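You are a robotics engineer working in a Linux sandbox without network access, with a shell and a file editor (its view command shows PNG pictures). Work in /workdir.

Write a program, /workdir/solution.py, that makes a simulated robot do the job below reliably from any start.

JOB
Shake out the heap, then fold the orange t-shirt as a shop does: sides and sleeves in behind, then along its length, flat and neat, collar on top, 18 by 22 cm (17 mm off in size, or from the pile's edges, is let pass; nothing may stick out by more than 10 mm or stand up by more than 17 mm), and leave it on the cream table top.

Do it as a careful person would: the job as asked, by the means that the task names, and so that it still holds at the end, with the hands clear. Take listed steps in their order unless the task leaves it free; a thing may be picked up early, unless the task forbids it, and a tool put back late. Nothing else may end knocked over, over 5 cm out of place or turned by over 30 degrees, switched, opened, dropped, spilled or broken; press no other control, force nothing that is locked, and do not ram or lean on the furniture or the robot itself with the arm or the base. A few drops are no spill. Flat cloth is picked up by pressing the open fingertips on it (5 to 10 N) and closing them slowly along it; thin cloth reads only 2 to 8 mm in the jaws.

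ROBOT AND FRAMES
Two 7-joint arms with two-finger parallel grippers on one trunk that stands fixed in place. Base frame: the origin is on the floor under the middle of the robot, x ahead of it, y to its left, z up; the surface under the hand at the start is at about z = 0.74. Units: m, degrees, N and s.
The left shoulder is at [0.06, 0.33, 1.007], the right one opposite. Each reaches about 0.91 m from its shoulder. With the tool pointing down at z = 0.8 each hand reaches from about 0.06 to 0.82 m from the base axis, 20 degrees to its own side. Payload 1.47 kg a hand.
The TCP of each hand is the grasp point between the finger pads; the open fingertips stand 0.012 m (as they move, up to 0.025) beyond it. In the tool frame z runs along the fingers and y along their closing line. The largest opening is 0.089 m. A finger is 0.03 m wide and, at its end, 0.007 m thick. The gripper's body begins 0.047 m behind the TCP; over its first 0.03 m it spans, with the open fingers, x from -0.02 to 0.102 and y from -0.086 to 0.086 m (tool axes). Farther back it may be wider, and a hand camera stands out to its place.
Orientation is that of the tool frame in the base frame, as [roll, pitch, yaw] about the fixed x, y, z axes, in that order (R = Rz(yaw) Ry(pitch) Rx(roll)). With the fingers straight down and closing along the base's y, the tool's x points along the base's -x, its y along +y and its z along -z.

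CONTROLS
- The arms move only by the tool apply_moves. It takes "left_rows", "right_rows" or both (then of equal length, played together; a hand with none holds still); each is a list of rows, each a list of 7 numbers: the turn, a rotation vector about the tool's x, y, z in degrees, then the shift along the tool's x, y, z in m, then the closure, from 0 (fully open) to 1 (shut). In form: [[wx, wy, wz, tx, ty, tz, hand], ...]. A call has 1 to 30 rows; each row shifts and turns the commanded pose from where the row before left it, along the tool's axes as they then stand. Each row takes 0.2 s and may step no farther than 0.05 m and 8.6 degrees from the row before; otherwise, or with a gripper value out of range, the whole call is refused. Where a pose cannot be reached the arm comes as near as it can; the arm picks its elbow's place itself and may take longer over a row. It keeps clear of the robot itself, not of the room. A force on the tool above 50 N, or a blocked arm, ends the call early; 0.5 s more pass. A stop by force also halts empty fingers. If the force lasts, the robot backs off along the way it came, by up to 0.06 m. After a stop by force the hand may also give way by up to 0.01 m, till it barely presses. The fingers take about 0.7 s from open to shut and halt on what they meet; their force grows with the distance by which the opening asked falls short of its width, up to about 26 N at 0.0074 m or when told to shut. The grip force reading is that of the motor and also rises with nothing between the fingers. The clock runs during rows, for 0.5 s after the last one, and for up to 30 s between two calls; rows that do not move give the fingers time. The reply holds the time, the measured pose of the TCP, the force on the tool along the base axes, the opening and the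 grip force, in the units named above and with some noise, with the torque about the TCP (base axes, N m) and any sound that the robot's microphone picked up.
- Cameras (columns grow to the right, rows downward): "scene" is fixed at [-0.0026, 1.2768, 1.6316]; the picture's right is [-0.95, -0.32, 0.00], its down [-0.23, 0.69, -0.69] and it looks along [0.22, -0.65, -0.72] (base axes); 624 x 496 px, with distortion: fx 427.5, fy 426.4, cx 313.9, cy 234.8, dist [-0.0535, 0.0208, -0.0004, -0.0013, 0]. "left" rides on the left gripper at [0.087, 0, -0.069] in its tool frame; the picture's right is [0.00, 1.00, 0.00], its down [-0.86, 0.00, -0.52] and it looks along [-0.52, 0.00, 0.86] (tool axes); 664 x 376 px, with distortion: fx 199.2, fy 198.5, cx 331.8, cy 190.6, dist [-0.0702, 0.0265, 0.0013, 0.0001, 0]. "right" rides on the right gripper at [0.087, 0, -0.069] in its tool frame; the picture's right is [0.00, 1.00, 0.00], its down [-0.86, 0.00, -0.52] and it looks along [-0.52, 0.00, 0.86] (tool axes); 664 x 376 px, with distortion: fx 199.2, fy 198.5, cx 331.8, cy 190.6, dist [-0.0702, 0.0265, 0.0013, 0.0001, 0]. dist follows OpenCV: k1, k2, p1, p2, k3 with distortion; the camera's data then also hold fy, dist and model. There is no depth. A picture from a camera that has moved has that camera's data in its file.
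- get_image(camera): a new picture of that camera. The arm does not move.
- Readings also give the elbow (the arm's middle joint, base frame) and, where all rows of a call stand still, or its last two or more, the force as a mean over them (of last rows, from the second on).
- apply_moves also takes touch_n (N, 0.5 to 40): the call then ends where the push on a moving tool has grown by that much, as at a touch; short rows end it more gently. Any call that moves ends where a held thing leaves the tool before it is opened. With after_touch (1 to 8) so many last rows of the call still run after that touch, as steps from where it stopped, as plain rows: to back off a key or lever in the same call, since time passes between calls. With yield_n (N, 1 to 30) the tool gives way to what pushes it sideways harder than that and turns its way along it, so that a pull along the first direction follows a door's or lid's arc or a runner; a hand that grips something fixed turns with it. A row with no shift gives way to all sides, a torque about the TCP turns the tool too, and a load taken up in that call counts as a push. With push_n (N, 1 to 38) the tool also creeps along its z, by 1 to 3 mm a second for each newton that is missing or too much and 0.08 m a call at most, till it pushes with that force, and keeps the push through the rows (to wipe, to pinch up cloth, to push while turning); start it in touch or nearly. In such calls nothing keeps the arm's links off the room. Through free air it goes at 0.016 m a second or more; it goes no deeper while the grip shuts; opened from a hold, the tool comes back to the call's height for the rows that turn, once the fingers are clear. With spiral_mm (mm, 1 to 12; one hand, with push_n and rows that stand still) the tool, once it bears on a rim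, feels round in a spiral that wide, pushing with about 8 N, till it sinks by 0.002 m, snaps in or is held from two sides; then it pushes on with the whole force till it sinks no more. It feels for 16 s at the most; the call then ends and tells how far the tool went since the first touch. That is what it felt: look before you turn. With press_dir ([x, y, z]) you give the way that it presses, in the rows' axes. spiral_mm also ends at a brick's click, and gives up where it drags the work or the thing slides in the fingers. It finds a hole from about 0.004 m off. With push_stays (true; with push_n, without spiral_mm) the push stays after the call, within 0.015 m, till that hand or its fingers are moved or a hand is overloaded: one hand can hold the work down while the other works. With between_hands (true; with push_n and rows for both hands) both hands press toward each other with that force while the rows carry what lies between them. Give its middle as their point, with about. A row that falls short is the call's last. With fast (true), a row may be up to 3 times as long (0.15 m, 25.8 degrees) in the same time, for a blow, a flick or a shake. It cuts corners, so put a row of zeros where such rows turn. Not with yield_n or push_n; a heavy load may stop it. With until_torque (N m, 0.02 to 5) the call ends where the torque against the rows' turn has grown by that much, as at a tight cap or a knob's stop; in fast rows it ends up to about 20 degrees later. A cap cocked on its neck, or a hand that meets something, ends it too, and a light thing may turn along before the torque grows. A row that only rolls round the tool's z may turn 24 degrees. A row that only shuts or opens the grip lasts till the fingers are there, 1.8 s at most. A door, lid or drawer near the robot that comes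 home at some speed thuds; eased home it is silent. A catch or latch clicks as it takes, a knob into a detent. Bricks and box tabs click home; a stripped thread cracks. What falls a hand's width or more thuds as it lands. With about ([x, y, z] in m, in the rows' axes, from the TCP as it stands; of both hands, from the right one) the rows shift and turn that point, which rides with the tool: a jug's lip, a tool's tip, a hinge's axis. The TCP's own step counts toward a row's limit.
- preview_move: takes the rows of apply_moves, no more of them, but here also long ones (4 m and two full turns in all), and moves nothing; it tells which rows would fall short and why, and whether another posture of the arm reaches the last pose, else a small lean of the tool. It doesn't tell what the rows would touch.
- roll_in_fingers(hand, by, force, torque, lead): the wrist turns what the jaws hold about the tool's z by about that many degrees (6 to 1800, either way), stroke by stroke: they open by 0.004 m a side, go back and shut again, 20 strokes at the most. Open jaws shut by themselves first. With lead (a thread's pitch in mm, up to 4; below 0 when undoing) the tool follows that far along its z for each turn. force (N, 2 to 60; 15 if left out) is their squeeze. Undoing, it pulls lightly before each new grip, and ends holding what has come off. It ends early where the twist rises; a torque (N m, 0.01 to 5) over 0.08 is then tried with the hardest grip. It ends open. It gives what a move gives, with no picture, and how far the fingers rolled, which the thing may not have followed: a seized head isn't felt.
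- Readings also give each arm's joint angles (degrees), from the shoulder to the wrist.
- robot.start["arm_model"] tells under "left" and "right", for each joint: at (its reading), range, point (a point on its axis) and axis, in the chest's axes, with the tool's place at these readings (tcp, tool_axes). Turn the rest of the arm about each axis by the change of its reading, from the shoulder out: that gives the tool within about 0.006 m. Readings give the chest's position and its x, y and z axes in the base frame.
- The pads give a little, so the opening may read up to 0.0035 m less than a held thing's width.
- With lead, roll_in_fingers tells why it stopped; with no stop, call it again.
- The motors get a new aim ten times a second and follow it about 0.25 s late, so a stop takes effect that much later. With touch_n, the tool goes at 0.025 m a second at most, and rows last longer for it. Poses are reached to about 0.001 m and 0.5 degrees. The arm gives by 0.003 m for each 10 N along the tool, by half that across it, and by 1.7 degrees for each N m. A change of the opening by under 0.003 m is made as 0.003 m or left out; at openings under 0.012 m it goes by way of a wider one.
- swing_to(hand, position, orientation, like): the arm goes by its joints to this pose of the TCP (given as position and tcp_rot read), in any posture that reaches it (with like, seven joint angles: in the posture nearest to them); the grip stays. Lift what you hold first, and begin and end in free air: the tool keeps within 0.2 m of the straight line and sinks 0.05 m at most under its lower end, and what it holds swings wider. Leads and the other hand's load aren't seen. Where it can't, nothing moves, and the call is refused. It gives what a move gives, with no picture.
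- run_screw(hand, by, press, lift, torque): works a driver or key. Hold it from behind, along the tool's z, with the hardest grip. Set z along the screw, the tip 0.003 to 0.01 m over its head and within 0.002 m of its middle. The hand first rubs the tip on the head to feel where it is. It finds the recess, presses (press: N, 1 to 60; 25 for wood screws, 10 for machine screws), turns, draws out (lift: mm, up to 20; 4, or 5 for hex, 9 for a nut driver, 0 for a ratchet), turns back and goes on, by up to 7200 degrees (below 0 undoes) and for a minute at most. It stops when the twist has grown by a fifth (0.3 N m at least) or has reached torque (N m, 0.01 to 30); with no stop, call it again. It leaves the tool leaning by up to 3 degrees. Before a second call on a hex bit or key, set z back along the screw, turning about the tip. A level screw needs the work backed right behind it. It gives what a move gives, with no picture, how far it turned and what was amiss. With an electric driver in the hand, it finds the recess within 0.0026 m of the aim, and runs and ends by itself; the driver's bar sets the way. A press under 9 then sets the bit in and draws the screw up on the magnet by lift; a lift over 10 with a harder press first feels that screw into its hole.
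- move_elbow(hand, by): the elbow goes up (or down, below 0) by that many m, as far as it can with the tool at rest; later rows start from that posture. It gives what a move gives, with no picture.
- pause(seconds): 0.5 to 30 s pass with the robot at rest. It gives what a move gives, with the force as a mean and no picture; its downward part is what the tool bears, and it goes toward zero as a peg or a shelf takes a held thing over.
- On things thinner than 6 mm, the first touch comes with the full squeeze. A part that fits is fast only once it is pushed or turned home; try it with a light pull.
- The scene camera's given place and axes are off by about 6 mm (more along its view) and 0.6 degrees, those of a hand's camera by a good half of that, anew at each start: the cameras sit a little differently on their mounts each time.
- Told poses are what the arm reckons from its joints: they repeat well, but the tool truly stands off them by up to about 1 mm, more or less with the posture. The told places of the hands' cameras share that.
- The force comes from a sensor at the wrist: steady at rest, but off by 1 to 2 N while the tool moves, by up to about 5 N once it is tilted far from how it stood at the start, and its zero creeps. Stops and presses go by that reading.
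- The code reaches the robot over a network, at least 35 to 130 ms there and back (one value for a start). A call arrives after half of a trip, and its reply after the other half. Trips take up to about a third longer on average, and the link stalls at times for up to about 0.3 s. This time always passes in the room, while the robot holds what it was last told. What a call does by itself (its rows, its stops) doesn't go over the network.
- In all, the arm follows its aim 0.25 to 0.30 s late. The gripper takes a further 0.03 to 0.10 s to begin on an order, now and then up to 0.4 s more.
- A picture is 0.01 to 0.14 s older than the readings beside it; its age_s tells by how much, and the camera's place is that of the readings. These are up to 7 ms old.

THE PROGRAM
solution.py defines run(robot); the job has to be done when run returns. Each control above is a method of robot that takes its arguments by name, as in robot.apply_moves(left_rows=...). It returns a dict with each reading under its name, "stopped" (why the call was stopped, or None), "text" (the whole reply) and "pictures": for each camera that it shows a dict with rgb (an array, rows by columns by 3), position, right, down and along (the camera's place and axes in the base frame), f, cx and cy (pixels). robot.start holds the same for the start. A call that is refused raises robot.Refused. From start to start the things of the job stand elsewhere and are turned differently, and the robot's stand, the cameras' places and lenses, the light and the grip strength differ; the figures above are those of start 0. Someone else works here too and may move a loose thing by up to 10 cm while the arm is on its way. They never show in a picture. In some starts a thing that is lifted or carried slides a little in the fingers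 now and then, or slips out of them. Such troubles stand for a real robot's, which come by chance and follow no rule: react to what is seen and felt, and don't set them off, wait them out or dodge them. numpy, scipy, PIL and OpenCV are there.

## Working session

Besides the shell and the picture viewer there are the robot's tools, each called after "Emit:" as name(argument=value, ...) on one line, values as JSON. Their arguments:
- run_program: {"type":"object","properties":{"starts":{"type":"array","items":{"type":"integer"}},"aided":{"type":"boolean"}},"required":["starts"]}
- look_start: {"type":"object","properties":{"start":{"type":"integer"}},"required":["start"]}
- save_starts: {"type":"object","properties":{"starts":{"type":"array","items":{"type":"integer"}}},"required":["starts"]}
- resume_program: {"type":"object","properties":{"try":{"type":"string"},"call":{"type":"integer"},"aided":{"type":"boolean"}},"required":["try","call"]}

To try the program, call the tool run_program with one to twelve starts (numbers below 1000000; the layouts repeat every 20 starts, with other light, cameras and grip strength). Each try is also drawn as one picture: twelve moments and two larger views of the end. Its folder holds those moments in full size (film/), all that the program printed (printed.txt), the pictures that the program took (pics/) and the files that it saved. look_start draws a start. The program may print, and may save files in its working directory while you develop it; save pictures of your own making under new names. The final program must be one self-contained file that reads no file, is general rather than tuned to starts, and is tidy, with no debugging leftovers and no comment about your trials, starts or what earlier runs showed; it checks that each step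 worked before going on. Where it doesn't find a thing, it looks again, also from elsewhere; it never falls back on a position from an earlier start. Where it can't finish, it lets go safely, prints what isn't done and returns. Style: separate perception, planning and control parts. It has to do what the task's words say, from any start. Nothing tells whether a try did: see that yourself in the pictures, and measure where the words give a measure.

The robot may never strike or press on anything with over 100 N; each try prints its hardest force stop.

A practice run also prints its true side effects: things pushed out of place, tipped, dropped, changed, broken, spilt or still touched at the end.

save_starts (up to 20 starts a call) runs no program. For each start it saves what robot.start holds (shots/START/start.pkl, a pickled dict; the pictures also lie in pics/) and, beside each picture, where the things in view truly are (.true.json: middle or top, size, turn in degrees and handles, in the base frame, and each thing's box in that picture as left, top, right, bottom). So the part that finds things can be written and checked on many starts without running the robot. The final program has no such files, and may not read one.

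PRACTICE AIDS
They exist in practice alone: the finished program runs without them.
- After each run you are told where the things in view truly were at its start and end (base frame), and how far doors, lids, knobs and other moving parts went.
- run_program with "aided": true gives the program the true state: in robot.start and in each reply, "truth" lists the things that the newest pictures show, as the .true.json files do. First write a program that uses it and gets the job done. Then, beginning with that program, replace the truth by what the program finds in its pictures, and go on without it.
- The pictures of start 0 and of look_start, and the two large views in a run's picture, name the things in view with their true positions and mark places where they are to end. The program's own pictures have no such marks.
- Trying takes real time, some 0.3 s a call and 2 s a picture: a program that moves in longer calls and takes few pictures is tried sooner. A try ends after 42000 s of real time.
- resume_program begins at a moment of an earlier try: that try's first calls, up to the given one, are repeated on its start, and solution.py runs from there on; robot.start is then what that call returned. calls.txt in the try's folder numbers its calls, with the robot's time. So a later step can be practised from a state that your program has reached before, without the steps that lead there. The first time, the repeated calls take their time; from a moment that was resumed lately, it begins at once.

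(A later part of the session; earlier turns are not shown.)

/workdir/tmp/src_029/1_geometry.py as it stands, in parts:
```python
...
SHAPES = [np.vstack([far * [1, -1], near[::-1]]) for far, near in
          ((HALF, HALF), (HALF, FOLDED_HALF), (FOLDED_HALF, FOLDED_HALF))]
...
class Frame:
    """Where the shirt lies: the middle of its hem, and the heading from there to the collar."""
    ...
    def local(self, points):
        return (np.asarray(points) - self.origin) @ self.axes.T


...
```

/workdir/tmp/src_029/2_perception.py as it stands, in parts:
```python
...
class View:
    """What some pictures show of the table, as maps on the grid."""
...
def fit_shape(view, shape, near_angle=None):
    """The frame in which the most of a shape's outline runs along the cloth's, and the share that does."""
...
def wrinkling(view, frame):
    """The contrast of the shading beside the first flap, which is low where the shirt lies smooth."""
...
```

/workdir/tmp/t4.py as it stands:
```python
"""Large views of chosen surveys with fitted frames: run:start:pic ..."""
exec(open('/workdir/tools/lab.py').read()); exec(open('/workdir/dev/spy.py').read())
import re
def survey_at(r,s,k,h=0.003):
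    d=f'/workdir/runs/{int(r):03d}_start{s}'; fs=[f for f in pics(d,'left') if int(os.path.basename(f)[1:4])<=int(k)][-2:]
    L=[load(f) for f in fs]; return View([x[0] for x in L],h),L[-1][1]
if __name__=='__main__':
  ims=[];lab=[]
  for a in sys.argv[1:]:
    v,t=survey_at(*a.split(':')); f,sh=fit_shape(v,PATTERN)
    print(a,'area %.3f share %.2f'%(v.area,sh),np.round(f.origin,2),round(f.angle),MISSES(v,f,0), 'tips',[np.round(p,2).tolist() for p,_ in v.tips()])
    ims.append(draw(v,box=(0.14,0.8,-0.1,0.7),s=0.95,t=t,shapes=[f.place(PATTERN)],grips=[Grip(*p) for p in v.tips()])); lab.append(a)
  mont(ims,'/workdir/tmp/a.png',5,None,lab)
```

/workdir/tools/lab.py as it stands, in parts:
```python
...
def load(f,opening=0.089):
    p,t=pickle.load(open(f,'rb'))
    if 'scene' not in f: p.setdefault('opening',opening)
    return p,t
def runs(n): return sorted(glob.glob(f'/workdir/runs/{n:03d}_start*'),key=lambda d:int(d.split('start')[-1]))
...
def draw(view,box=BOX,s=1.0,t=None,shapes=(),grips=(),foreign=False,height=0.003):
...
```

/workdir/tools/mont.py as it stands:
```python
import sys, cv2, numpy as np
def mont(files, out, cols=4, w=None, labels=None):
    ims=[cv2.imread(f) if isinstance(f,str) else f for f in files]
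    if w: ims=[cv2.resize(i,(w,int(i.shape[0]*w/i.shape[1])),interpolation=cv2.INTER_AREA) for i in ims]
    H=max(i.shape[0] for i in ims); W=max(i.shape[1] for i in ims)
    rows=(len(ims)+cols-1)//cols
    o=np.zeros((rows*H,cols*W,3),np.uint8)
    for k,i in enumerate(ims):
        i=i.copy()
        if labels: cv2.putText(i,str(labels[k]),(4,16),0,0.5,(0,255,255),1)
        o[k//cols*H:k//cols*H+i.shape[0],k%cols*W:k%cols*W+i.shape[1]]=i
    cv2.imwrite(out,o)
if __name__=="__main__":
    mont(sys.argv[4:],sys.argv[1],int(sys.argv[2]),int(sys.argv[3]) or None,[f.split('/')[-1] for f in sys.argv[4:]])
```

View /workdir/tmp/b.png

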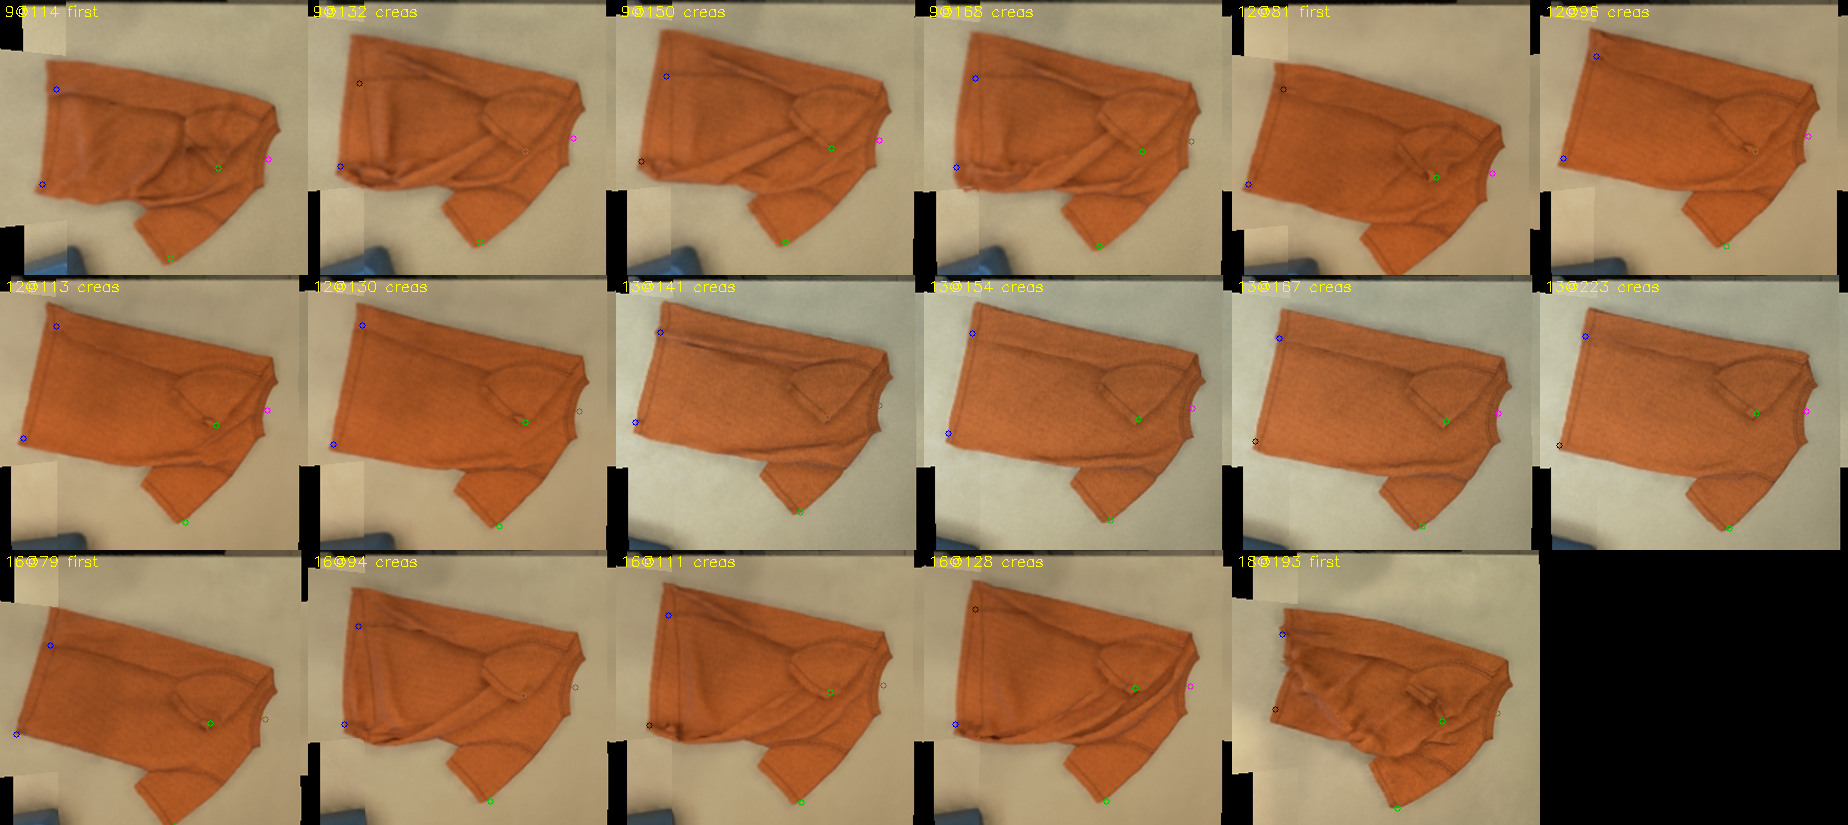

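View /workdir/tmp/a.png

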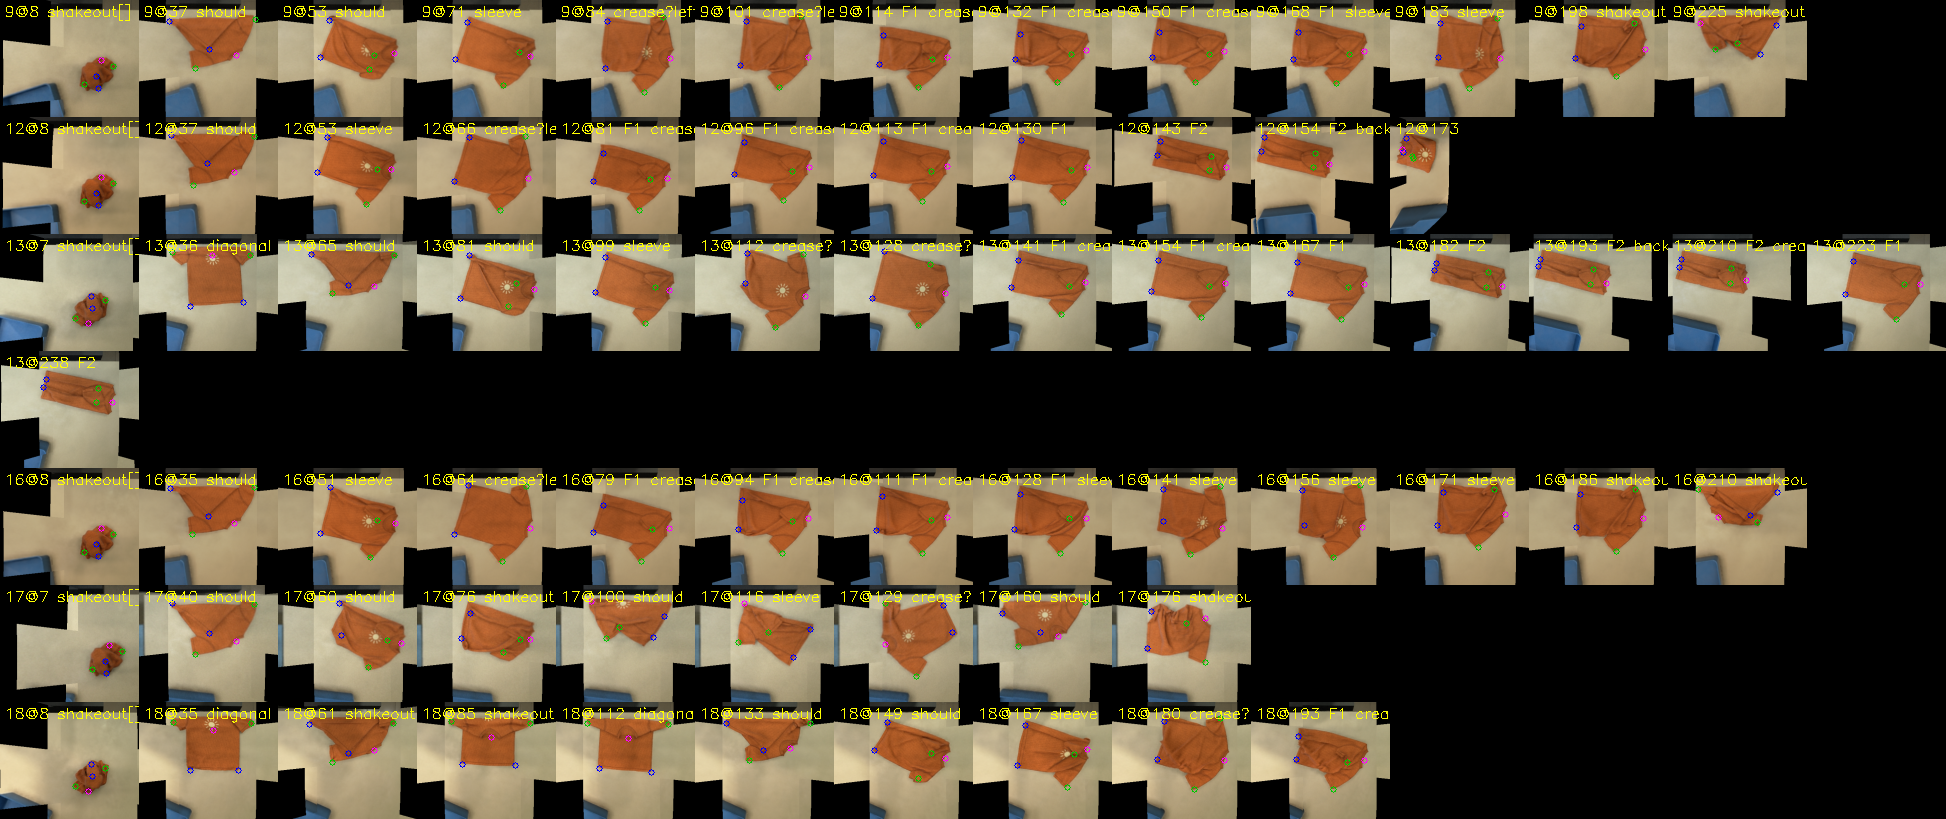

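```bash
cd /workdir; cat > tools/pile.py <<'EOF'
"""Strip and pile views: pile.py run starts"""
exec(open('/workdir/tools/lab.py').read())
import re
ims=[];lab=[]
for d in runs(int(sys.argv[1])):
    no=d.split('start')[-1]
    if len(sys.argv)>2 and no not in sys.argv[2:]: continue
    lines=open(d+'/log.txt').read().split('\n'); last=[]; strip=None
    for i,l in enumerate(lines):
        m=re.match(r'(\d+) pic left',l)
        if m: last.append(int(m[1]))
        if l.startswith('## back'): strip=last[-2:]
        if l.startswith('## pile'):
            L=[load(d+f'/p{k:03d}_left.pkl') for k in strip]
            class V: pictures=[x[0] for x in L]
            a=draw(V,box=(0.2,0.53,-0.13,0.4),s=1.9,t=L[-1][1],height=0.01); ims.append(a); lab.append(f'{no} strip top {L[-1][1] and L[-1][1]["top_z"]}')
            for k in last[-2:]:
                p,t=load(d+f'/p{k:03d}_left.pkl'); im=np.asarray(p['rgb'])[:,:,::-1][:314,80:584]; ims.append(cv2.resize(np.ascontiguousarray(im),a.shape[1::-1])); lab.append(f'{no}@{k} top {t and t["top_z"]} {l[8:]}')
            p,t=load(d+f'/p{last[-3]:03d}_left.pkl')
            class V: pictures=[p]
            c=np.array(t['middle'][:2]) if t else np.array([0.35,0.02])
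            b=draw(V,box=(c[0]-0.13,c[0]+0.13,c[1]-0.2,c[1]+0.2),s=2.4,t=t,height=0.025); ims.append(cv2.resize(b,a.shape[1::-1])); lab.append('')
mont(ims,'/workdir/tmp/a.png',4,None,lab)
EOF
python3 tools/pile.py 29; python3 - <<'EOF'
import pickle,glob
p,t=pickle.load(open(sorted(glob.glob('/workdir/runs/029_start5/p*_left.pkl'))[-1],'rb')); print(t)
EOF
```

```text
{'name': 'orange t-shirt', 'centre': [0.361, 0.045, 0.754], 'corners': [[0.265, -0.055, 0.756], [0.44, -0.06, 0.742], [0.453, 0.14, 0.753], [0.268, 0.14, 0.754]], 'top_z': 0.781, 'own_corners': [[0.389, -0.051, 0.75], [0.316, -0.035, 0.745], [0.399, 0.003, 0.756], [0.376, 0.062, 0.745]], 'lies_open': 0.27, 'neck': [0.37, -0.057, 0.749]}Traceback (most recent call last):
  File "/workdir/tools/pile.py", line 21, in <module>
    c=np.array(t['middle'][:2]) if t else np.array([0.35,0.02])
               ~^^^^^^^^^^
KeyError: 'middle'
```

View /workdir/tmp/a.png

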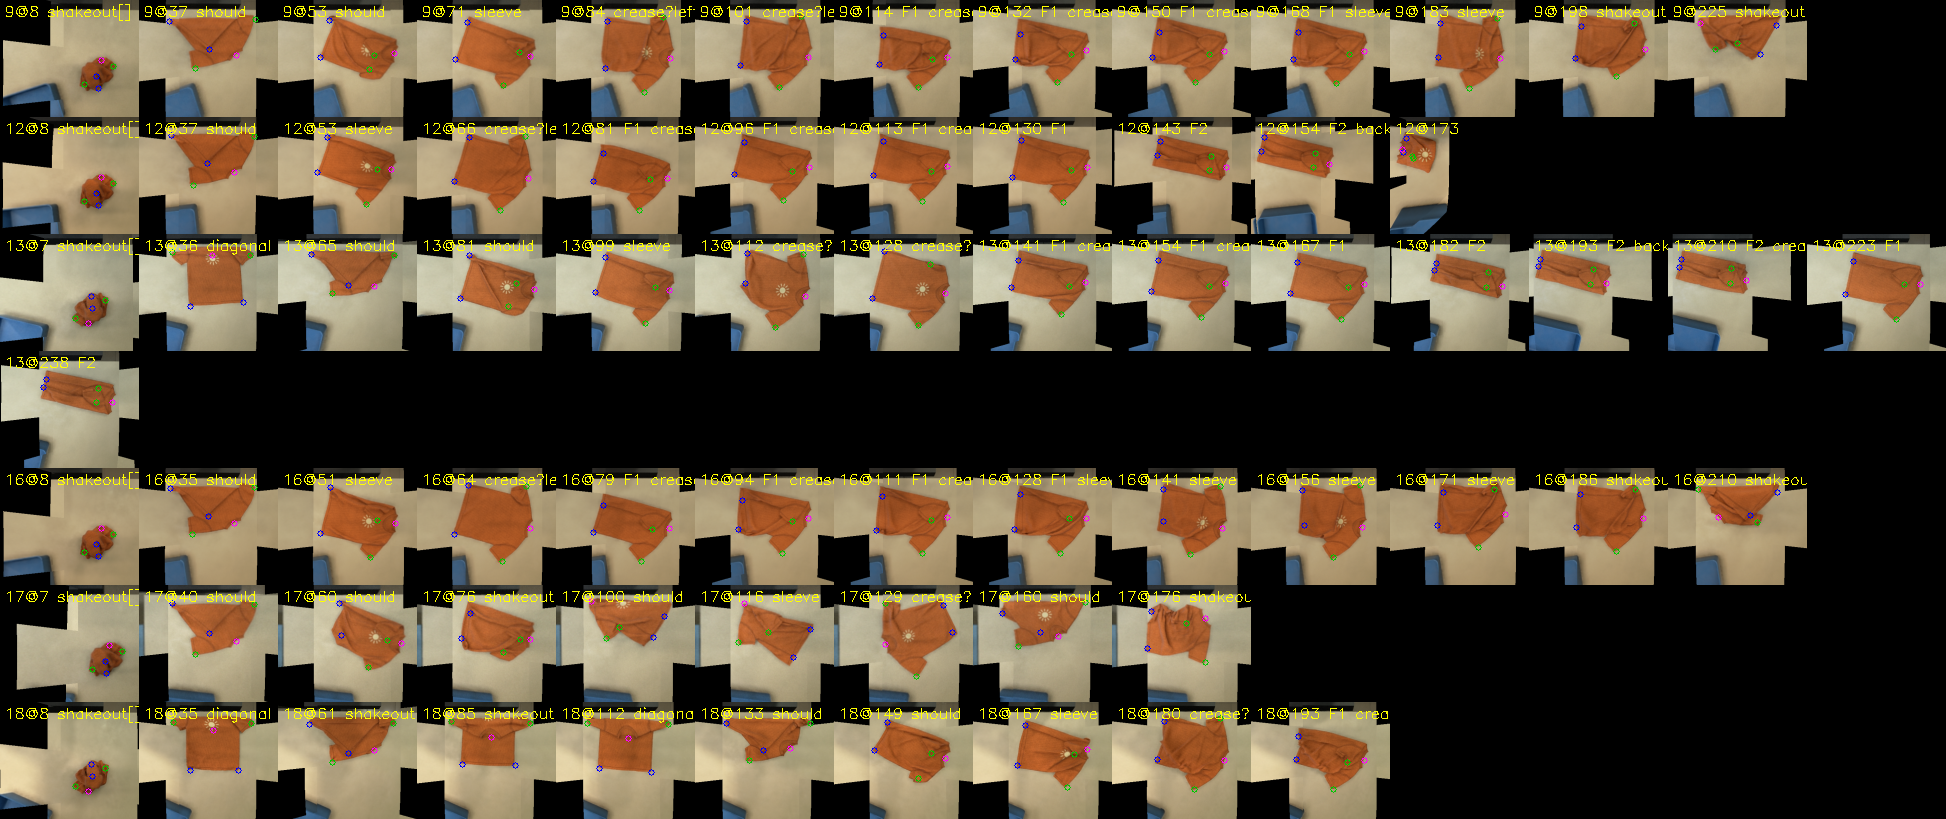

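```bash
cd /workdir; sed -i "s/t\['middle'\]/t['centre']/" tools/pile.py; python3 tools/pile.py 29
```

```text
(no output)
```

View /workdir/tmp/a.png

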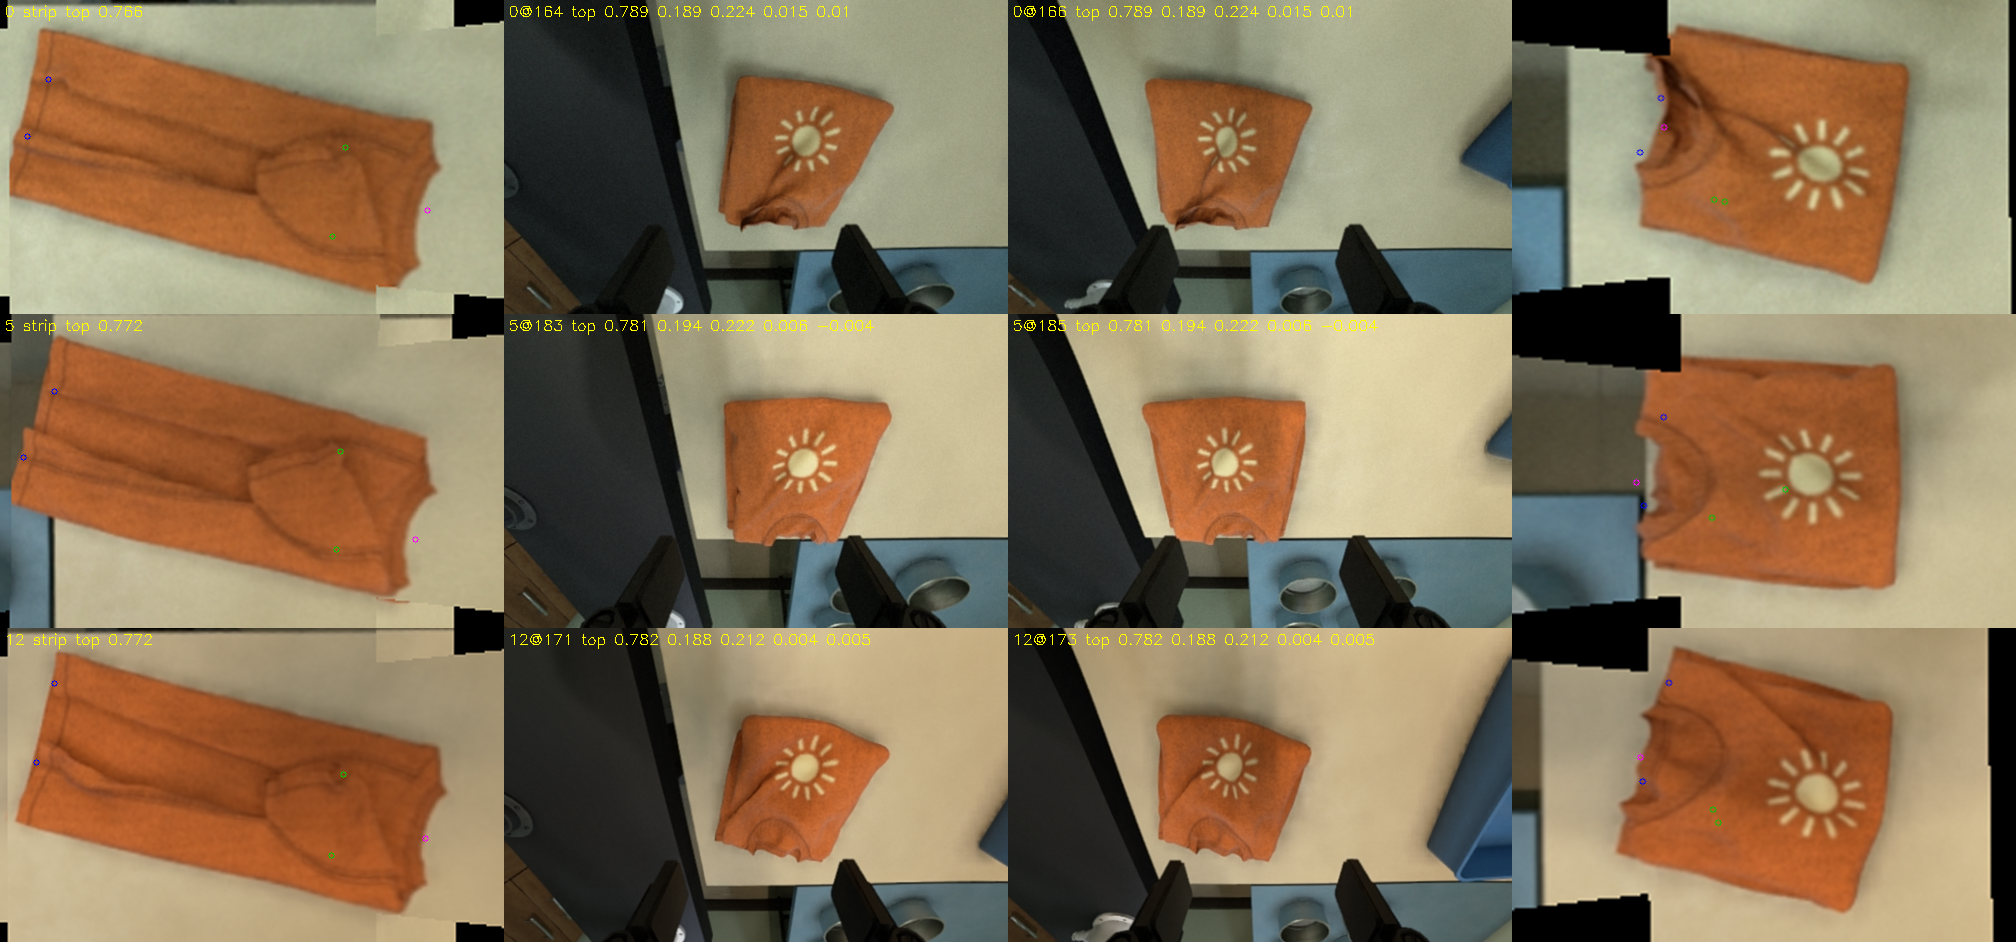

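```bash
cd /workdir; cat > tools/roll.py <<'EOF'
"""Offset of the true far hem corner from the far side's edge, state by state."""
exec(open('/workdir/tools/lab.py').read())
import re
for r in sys.argv[1:]:
  for d in runs(int(r)):
    no=d.split('start')[-1]; lines=open(d+'/log.txt').read().split('\n'); last=[]; op='start'; out=[]
    for i,l in enumerate(lines):
        m=re.match(r'(\d+) pic left',l)
        if m: last.append(int(m[1]))
        if l.startswith(('## side','## first','## diag','## shake')): op={'True':'slv','False':'sho','sleeve':'slv','shoulder':'sho','crease':'CR'}[l.split()[3]] if 'side' in l[:8] else l.split()[1][:4]
        if l.startswith('## mishap') or l.startswith('## moved'): op='!'
        m=re.match(r'## state \((\d?)',l)
        if m and op!='start' and m[1] not in ('2','3'):
            if op in('shak','diag','!'): out.append(op); continue
            L=[load(d+f'/p{k:03d}_left.pkl') for k in last[-2:]]; v=View([x[0] for x in L]); t=L[-1][1]
            if not t: continue
            c=np.array(t['own_corners'])[:2,:2]; far=c[np.argmax(c[:,0])]
            f=Frame(far,75); q=f.local(v.outline); q=q[(q[:,0]<0.05)]
            dl=-q[:,1].min()
            fr=fit_shape(v,SHAPES[int(m[1] or 0)],75)[0]
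            out.append(f"{op}@{last[-1]}:{1000*dl:.0f}/w{1000*wrinkling(v,fr):.0f}")
    print(r,no,' '.join(out),flush=True)
EOF
time python3 tools/roll.py 29 25
```

```text
29 0 shak diag sho@80:15/w43 slv@93:11/w34 firs@106:7/w36 CR@123:7/w25
29 2 shak sho@58:21/w32 slv@73:8/w79 firs@86:6/w83 CR@104:15/w61 CR@122:7/w54 CR@140:8/w54 slv@153:35/w67 slv@170:17/w73 firs@185:14/w68 CR@201:23/w65 CR@219:27/w48
29 4 shak diag sho@81:70/w63 shak shak sho@165:15/w45 slv@180:9/w82 CR@193:27/w49 CR@206:20/w77 CR@219:25/w70
29 5 shak sho@57:22/w49 slv@74:24/w60 firs@89:19/w54 CR@106:23/w60 CR@123:21/w52 CR@140:21/w38
29 6 shak diag sho@78:28/w55 sho@96:17/w29 sho@112:24/w41 slv@127:64/w64 slv@142:48/w55 firs@155:47/w59 CR@169:51/w64 CR@183:74/w46 CR@197:75/w47
29 7 shak diag sho@80:11/w78 sho@98:15/w46 slv@111:33/w43 CR@126:33/w84 CR@145:32/w81 CR@162:33/w81 CR@179:33/w85 slv@192:40/w61 CR@205:44/w76 CR@218:40/w78 CR@231:56/w72
29 9 shak sho@53:8/w59 sho@71:11/w29 slv@84:15/w52 slv@101:19/w53 firs@114:20/w53 CR@132:27/w68 CR@150:28/w61 CR@168:37/w61 slv@183:57/w57 slv@198:25/w77 shak
29 12 shak sho@53:15/w28 slv@66:17/w42 firs@81:15/w38 CR@96:15/w43 CR@113:14/w45 CR@130:11/w32
29 13 shak diag sho@81:5/w30 sho@99:20/w26 slv@112:82/w52 sho@128:13/w30 CR@141:22/w79 CR@154:20/w48 CR@167:18/w44 CR@223:7/w22
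29 16 shak sho@51:2/w26 slv@64:-2/w33 firs@79:-3/w33 CR@94:21/w43 CR@111:15/w39 CR@128:20/w76 slv@141:66/w57 slv@156:59/w62 slv@171:38/w44 slv@186:44/w46 shak
29 17 shak sho@60:67/w89 sho@76:55/w67 shak sho@116:54/w47 slv@129:308/w47 shak sho@176:16/w131
29 18 shak diag shak shak diag sho@149:19/w68 sho@167:15/w77 slv@180:29/w77 firs@193:28/w75
25 0 shak diag sho@63:13/w57 slv@76:3/w32 slv@89:10/w27 slv@102:7/w34 shak shak sho@200:21/w38 sho@214:11/w45 slv@227:57/w51 slv@240:21/w37 slv@253:20/w38 shak
25 1 shak diag sho@63:7/w54 sho@77:4/w27 slv@90:5/w29 slv@103:41/w40 slv@116:41/w45
25 2 shak sho@47:12/w48 ! ! shak sho@111:14/w64 ! ! shak sho@182:38/w58 ! sho@204:44/w70
25 3 shak diag sho@63:12/w71 shak shak shak
25 4 shak diag sho@63:11/w56 ! sho@90:1/w39 slv@103:2/w36 slv@116:3/w41
25 5 shak sho@47:20/w61 ! ! ! ! shak
25 7 shak diag sho@63:6/w61 shak sho@100:12/w25 sho@114:19/w38 ! sho@143:56/w62 sho@157:48/w77 ! ! ! !
25 8 shak sho@47:10/w44 sho@61:2/w38 ! slv@89:26/w51 slv@102:13/w48 slv@115:13/w51
25 9 shak sho@43:3/w32 sho@57:14/w34 ! slv@85:11/w44 slv@98:11/w35 slv@111:9/w38
25 10 shak sho@47:21/w68 sho@61:8/w47 sho@75:23/w38 ! shak shak diag sho@162:15/w65
25 12 shak sho@47:16/w47 ! ! ! shak diag sho@137:11/w68 shak
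25 17 shak sho@47:10/w32 ! ! shak sho@114:12/w48 ! ! shak sho@181:18/w38 !
real	2m36.272s
user	2m9.845s
sys	0m5.305s
```

```bash
cd /workdir; cat > tools/big.py <<'EOF'
"""Large views: run:start:pic ..."""
exec(open('/workdir/tmp/t4.py').read().split("if __name__")[0])
ims=[];lab=[]
for a in sys.argv[1:]:
    v,t=survey_at(*a.split(':'))
    ims.append(draw(v,box=(0.18,0.72,0.0,0.62),s=float(os.environ.get('S',1.55)),t=t)); lab.append(a+' top %s'%(t and t['top_z']))
mont(ims,'/workdir/tmp/a.png',int(os.environ.get('COLS',4)),None,lab)
EOF
python3 tools/big.py 29:13:65 29:13:81 29:13:99 29:13:112 29:6:96 29:6:112 29:6:127 29:6:142 29:7:64 29:7:80 29:7:98 29:7:111 29:2:42 29:2:58 29:2:73 29:5:74
```

```text
(no output)
```

View /workdir/tmp/a.png

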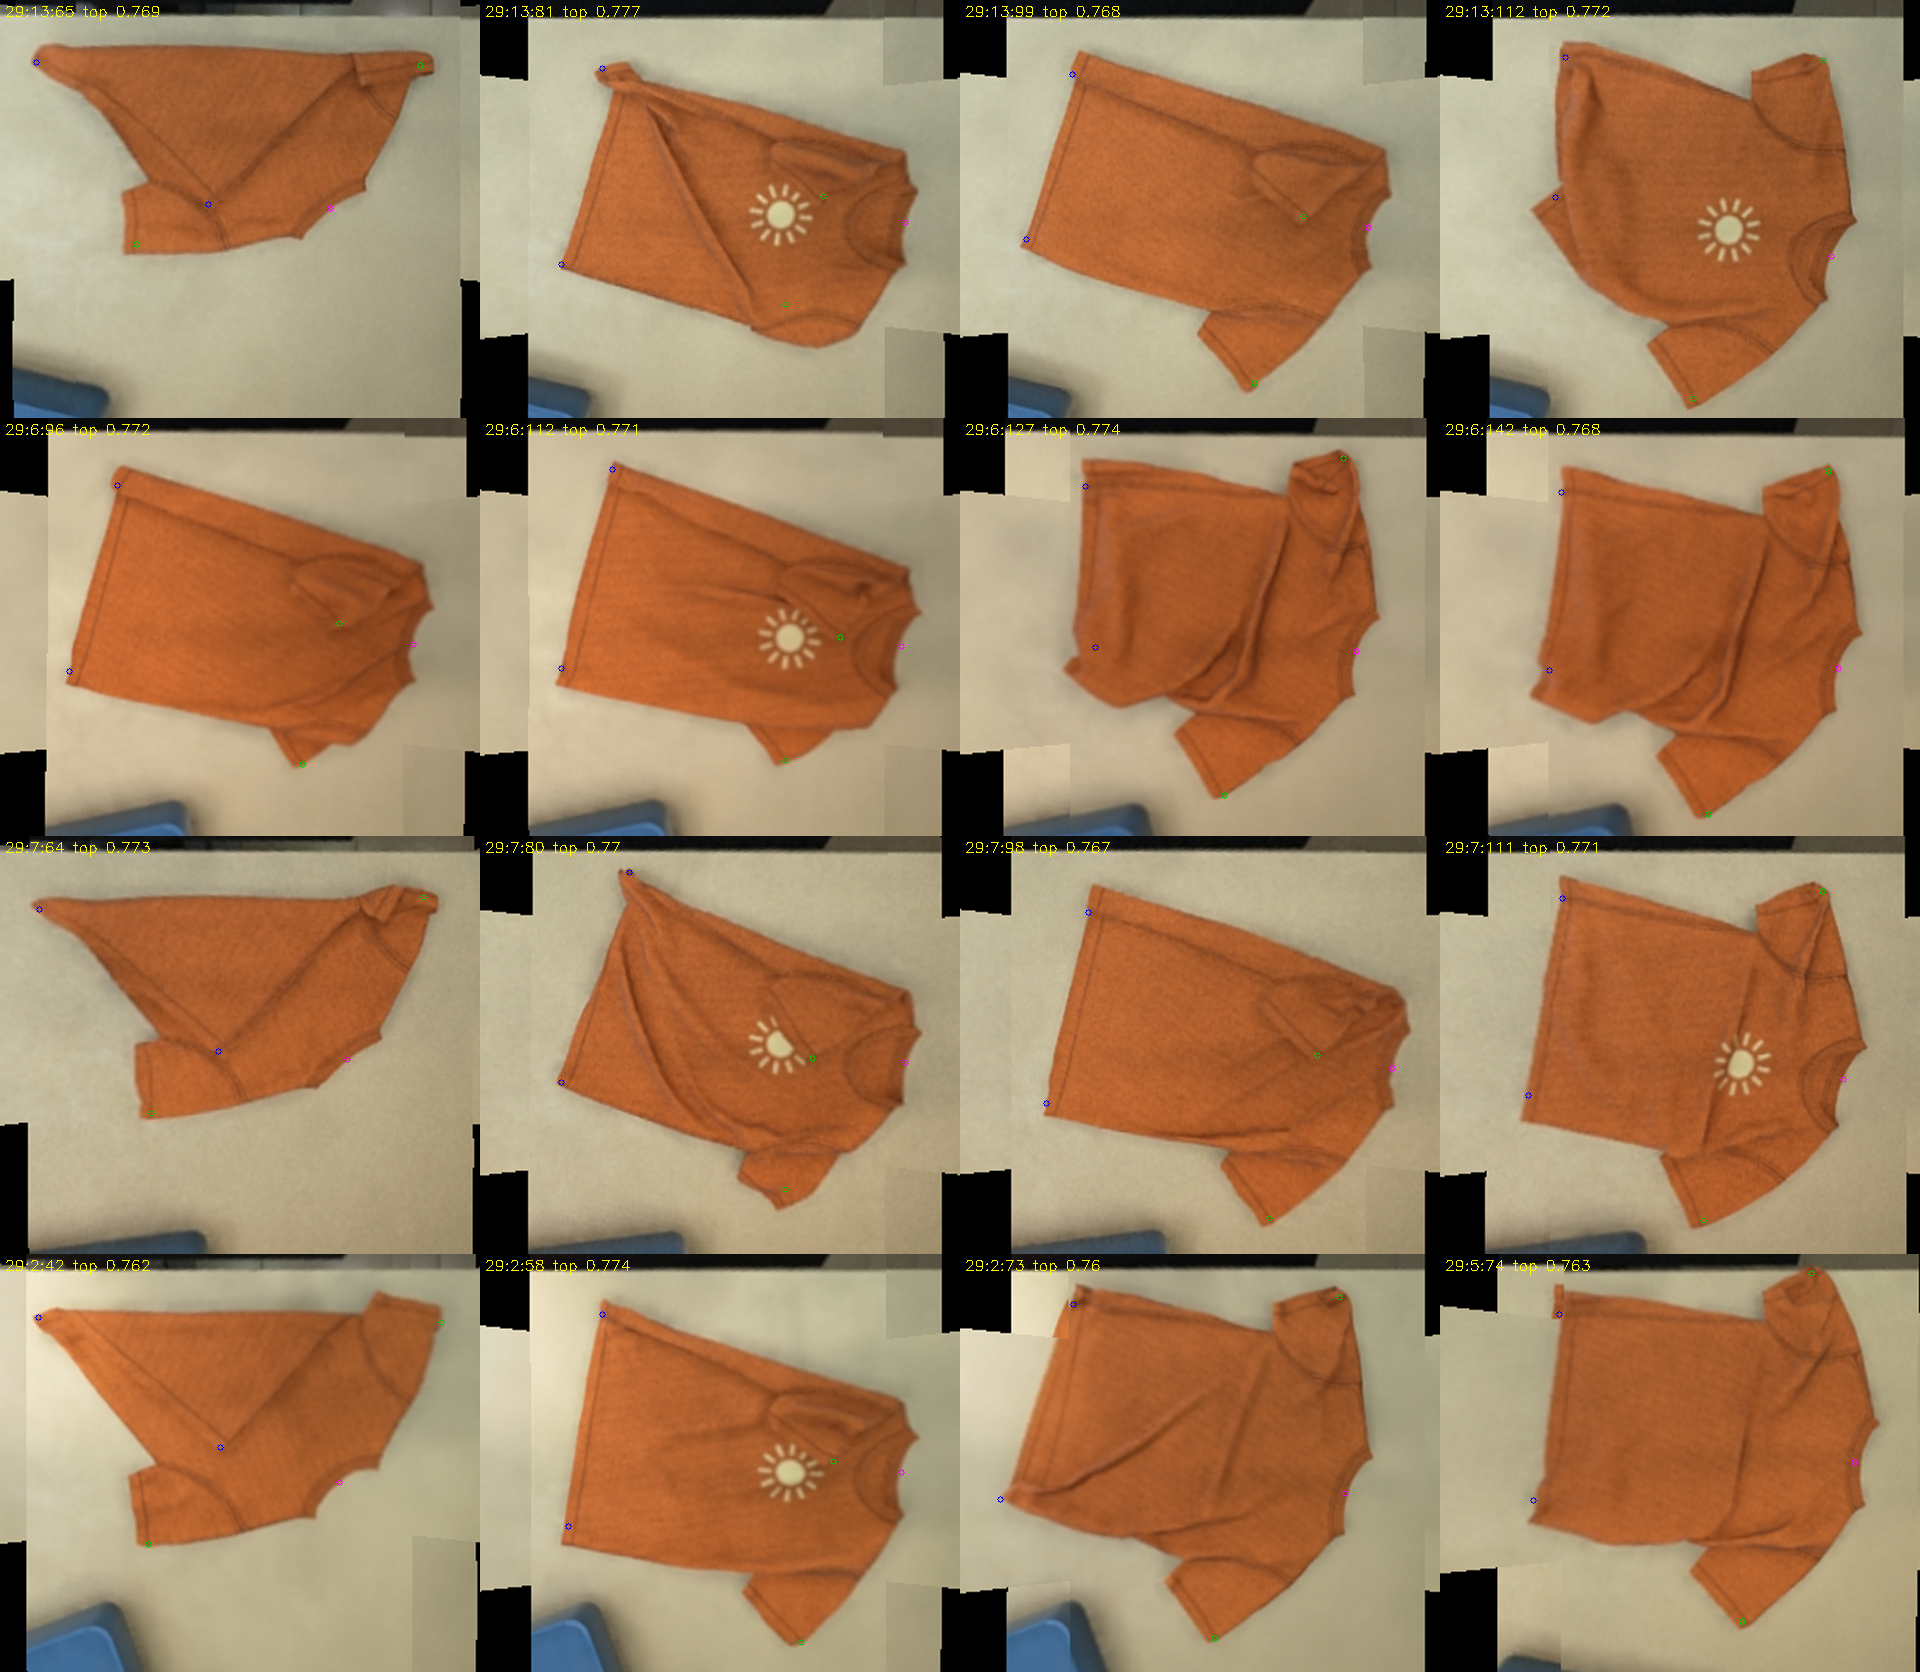

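```bash
cd /workdir; cat > tools/widths.py <<'EOF'
import sys,glob,re
for r in sys.argv[1:]:
  for d in sorted(glob.glob(f'/workdir/runs/{int(r):03d}_start*'),key=lambda d:int(d.split('start')[-1])):
    out=[]; cur=None; n=0
    for l in open(d+'/log.txt'):
        m=re.match(r'(\d+) ',l)
        if m: n=int(m[1])
        if l.startswith(('## side','## first','## diag','## shake','## back')) or (l.startswith('## fold? 1') and ' True ' in l):
            op={'True':'slv','False':'sho','sleeve':'slv','shoulder':'sho','crease':'CR'}[l.split()[3]] if 'side' in l[:8] else l.split()[1][:4]
            cur=[op+f'@{n}',[],[]]; out.append(cur)
        if cur and ' apply ' in l:
            for k,h in ((1,'l'),(2,'r')):
                m=re.search(h+r'\[[^\]]*\] F\S+ w(\S+)',l)
                if m and float(m[1])<15: cur[k].append(m[1])
    print(r,d.split('start')[-1],' | '.join(f"{c[0]} L{','.join(c[1][:1]+c[1][-1:])} R{','.join(c[2])}" for c in out if c[0][:4] not in('shak',) and c[2]))
EOF
python3 tools/widths.py 29; grep -h "pic left" runs/029_start{0,13}/log.txt | awk '{print $1,$NF}' | tr '\n' ';'
```

```text
29 0 diag@35 L2.7,2.7 R2.7,2.7,2.7,2.7,2.7 | sho@64 L3.4,3.4 R2.7,2.7,2.7,2.7,2.7,2.7 | slv@80 L4.2,4.2 R2.7,2.7,2.7 | firs@93 L3.0,3.0 R2.7,2.7,2.7 | CR@106 L4.2,3.4 R5.7,5.3,5.3 | fold@123 L2.3,2.3 R3.0,3.0,3.0 | back@147 L6.1,4.9 R2.3,2.3,2.3
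29 2 sho@42 L3.6,3.6 R2.6,2.6,2.6,2.6,2.6,2.6 | slv@58 L3.6,3.3 R2.6,2.6,2.6 | firs@73 L2.6,2.6 R3.6,3.6,3.6 | CR@86 L4.0,4.0 R4.3,4.0,4.0,3.6 | CR@104 L4.0,4.0 R2.6,2.6,2.6,2.6 | CR@122 L4.0,3.6 R3.3,3.3,3.3,2.6 | slv@140 L2.6,2.6 R3.3,3.3,3.3 | slv@153 L3.3,3.3 R3.6,3.3,3.3 | firs@170 L2.6,2.6 R3.3,3.3,3.3 | CR@185 L3.6,3.6 R3.6,3.6,3.6,3.6 | CR@201 L5.3,5.0 R5.3,4.3,4.3,4.3 | fold@219 L2.6,2.6 R4.3,2.6,2.6 | back@243 L4.0,4.0 R4.0,0.0,0.0 | back@267 L5.0,5.0 R4.3
29 4 diag@32 L2.9,2.6 R3.5,3.5,3.5,3.5,3.5 | sho@61 L2.6,2.6 R3.2,3.2,3.2,3.2,3.2,3.2 | sho@145 L2.9,2.9 R4.8,4.8,4.8,4.8,4.8,4.8 | slv@165 L3.8,2.9 R3.8,2.6,2.6 | CR@180 L3.8,3.8 R4.8,4.5,4.5 | CR@193 L4.5,4.5 R2.6,2.6,2.6 | CR@206 L4.5,3.8 R2.9,2.9,2.9 | CR@219 L6.4,5.1 R3.2,2.9,2.9
29 5 sho@37 L3.5,3.2 R3.5,3.5,3.5,3.5,3.5,3.5 | slv@57 L3.5,3.5 R3.8,3.8,3.8 | firs@74 L3.2,3.2 R2.9,2.9,2.9 | CR@89 L4.5,3.8 R3.5,3.2,3.2 | CR@106 L3.5,3.5 R4.8,3.8,3.8 | CR@123 L3.8,3.5 R3.5,3.2,3.2 | fold@140 L3.2,3.2 R3.2,3.2,3.2 | back@164 L5.1,4.5 R0.0,2.9,2.9,2.9
29 6 diag@35 L3.3,3.3 R2.6,2.6,2.6,2.6,2.6 | sho@62 L2.6,2.6 R3.3,2.6,2.6,2.6,2.6,2.6 | sho@78 L3.6,3.6 R2.6,2.6,2.6,2.6,2.6,2.6 | sho@96 L2.6,2.6 R2.3,2.3,2.3,2.3,2.3,2.3 | slv@112 L3.6,3.3 R3.6,3.3,3.3 | slv@127 L3.3,3.3 R3.6,2.3,2.3 | firs@142 L3.6,3.6 R2.6,2.6,2.6 | CR@155 L4.0,4.0 R3.3,2.6,2.6,2.6 | CR@169 L3.6,3.6 R2.6,2.6,2.6,2.6 | CR@183 L3.6,3.6 R4.0,3.3,3.3,3.3
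29 7 diag@37 L3.1,3.1 R2.3,2.3,2.3,2.3,2.3 | sho@64 L3.9,3.9 R2.3,2.3,2.3,2.3,2.3,2.3 | sho@80 L3.5,3.5 R2.3,2.3,2.3,2.3,2.3,2.3 | slv@98 L2.3,2.3 R2.7,2.3,2.7 | CR@111 L3.9,3.9 R3.5,3.5,3.5 | CR@126 L5.1,4.7 R3.5,3.5,3.5 | CR@145 L4.7,4.7 R3.9,3.9,3.9 | CR@162 L5.1,4.7 R4.3,3.9,3.9 | slv@179 L2.7,2.7 R3.1,3.1,3.1 | CR@192 L4.7,4.3 R4.3,4.3,4.3 | CR@205 L3.9,3.5 R4.3,2.3,2.3 | CR@218 L5.5,5.1 R4.3,3.5,3.5 | CR@231 L5.5,4.7 R2.7,2.7,2.7
29 9 sho@37 L3.3,2.7 R4.5,4.5,3.9,3.9,3.9,3.9 | sho@53 L2.4,2.4 R3.3,3.3,3.3,3.3,3.3,3.3 | slv@71 L3.3,2.7 R3.9,2.4,2.4 | slv@84 L3.3,2.7 R3.9,3.6,3.6 | firs@101 L3.6,3.3 R2.7,2.7,2.7 | CR@114 L3.9,3.9 R4.5,2.4,2.4,2.4 | CR@132 L5.1,5.1 R4.5,3.9,3.6,3.6 | CR@150 L4.5,3.9 R4.5,3.9,3.9,3.9 | slv@168 L3.3,3.3 R3.6,3.6,3.6 | slv@183 L2.7,2.7 R3.6,3.6,3.6
29 12 sho@37 L3.2,3.2 R4.5,4.0,4.0,4.0,4.0,4.0 | slv@53 L2.9,2.9 R3.5,3.2,3.2 | firs@66 L3.5,3.5 R3.2,3.2,3.2 | CR@81 L4.0,4.0 R4.0,4.0,4.0 | CR@96 L4.0,4.0 R4.5,4.5,4.5 | CR@113 L4.0,3.5 R4.0,4.0,4.0 | fold@130 L2.9,2.9 R3.2,2.9,2.9 | back@154 L4.5,4.5 R2.4,1.9,1.9
29 13 diag@36 L3.6,3.6 R2.7,2.4,2.4,2.4,2.4 | sho@65 L3.9,3.6 R2.7,2.7,2.7,2.7,2.7,2.7 | sho@81 L3.3,3.3 R3.6,3.6,3.6,3.6,3.6,3.6 | slv@99 L2.7,2.7 R3.6,2.7,2.7 | sho@112 L2.7,2.4 R2.7,2.7,2.7,2.7,2.7,2.7 | CR@128 L4.5,3.9 R5.1,3.6,3.6 | CR@141 L3.9,3.9 R5.7,4.8,4.8 | CR@154 L3.9,3.9 R3.3,3.3,3.3 | fold@167 L2.4,2.4 R3.6,3.6,3.6 | back@193 L4.8,4.8 R0.0 | CR@210 L4.8,4.5 R3.6,3.6,3.6 | fold@223 L3.3,3.3 R4.5,3.9,4.5
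29 16 sho@35 L2.9,2.9 R2.3,2.3,2.3,2.3,2.3,2.3 | slv@51 L3.2,3.2 R4.0,4.0,3.6 | firs@64 L3.6,3.6 R2.9,2.9,2.9 | CR@79 L3.6,3.6 R2.9,2.9,2.3 | CR@94 L4.0,4.0 R3.2,3.2,3.2 | CR@111 L5.2,4.9 R3.2,3.2,3.2 | slv@128 L2.9,2.9 R3.2,3.2,3.2 | slv@141 L4.0,4.0 R4.3,4.3,4.3 | slv@156 L3.2,2.9 R3.6,3.6,3.6 | slv@171 L4.0,3.6 R3.2,2.9,2.9
29 17 sho@40 L3.2,3.2 R4.7,4.0,4.0,4.0,4.0,4.0 | sho@60 L2.7,2.7 R4.0,3.5,3.5,3.5,3.5,3.5 | sho@100 L3.5,3.5 R3.5,3.5,3.5,3.5,3.5,3.5 | slv@116 L4.0,3.5 R4.0,4.0,4.0 | sho@160 L3.2,2.5 R4.7,2.7,2.7,2.7,2.7,3.5
29 18 diag@35 L2.9,2.9 R2.3,2.3,2.3,2.3,2.3 | diag@112 L2.9,3.2 R3.5,3.5,3.5,3.5,3.5 | sho@133 L2.9,2.9 R4.1,4.3,4.3,4.3,4.1,4.3 | sho@149 L3.5,3.5 R2.9,2.9,2.9,2.9,2.9,2.9 | slv@167 L3.5,3.5 R3.5,3.2,3.2 | firs@180 L3.2,3.2 R2.9,2.9,2.9
4 0.2;6 0.2;8 0.2;31 0.77;35 0.77;40 0.77;54 0.61;58 0.61;60 0.61;64 0.61;66 0.61;78 0.72;80 0.72;82 0.72;91 0.95;93 0.95;95 0.95;104 0.73;106 0.73;108 0.73;119 0.77;123 0.77;125 0.77;134 0.53;136 0.53;145 0.53;147 0.53;149 0.53;154 0.27;160 0.25;162 0.25;164 0.25;166 0.25;5 0.2;7 0.2;9 0.2;34 0.81;36 0.81;41 0.81;55 0.6;57 0.6;61 0.6;65 0.6;67 0.6;79 0.73;81 0.73;83 0.73;95 0.81;99 0.81;101 0.81;110 0.87;112 0.87;114 0.87;126 0.9;128 0.9;130 0.9;139 0.73;141 0.73;143 0.73;152 0.77;154 0.77;156 0.77;165 0.78;167 0.78;169 0.78;178 0.49;182 0.49;189 0.5;193 0.5;198 0.5;208 0.49;210 0.49;212 0.49;221 0.79;223 0.79;225 0.79;234 0.5;238 0.5;
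```

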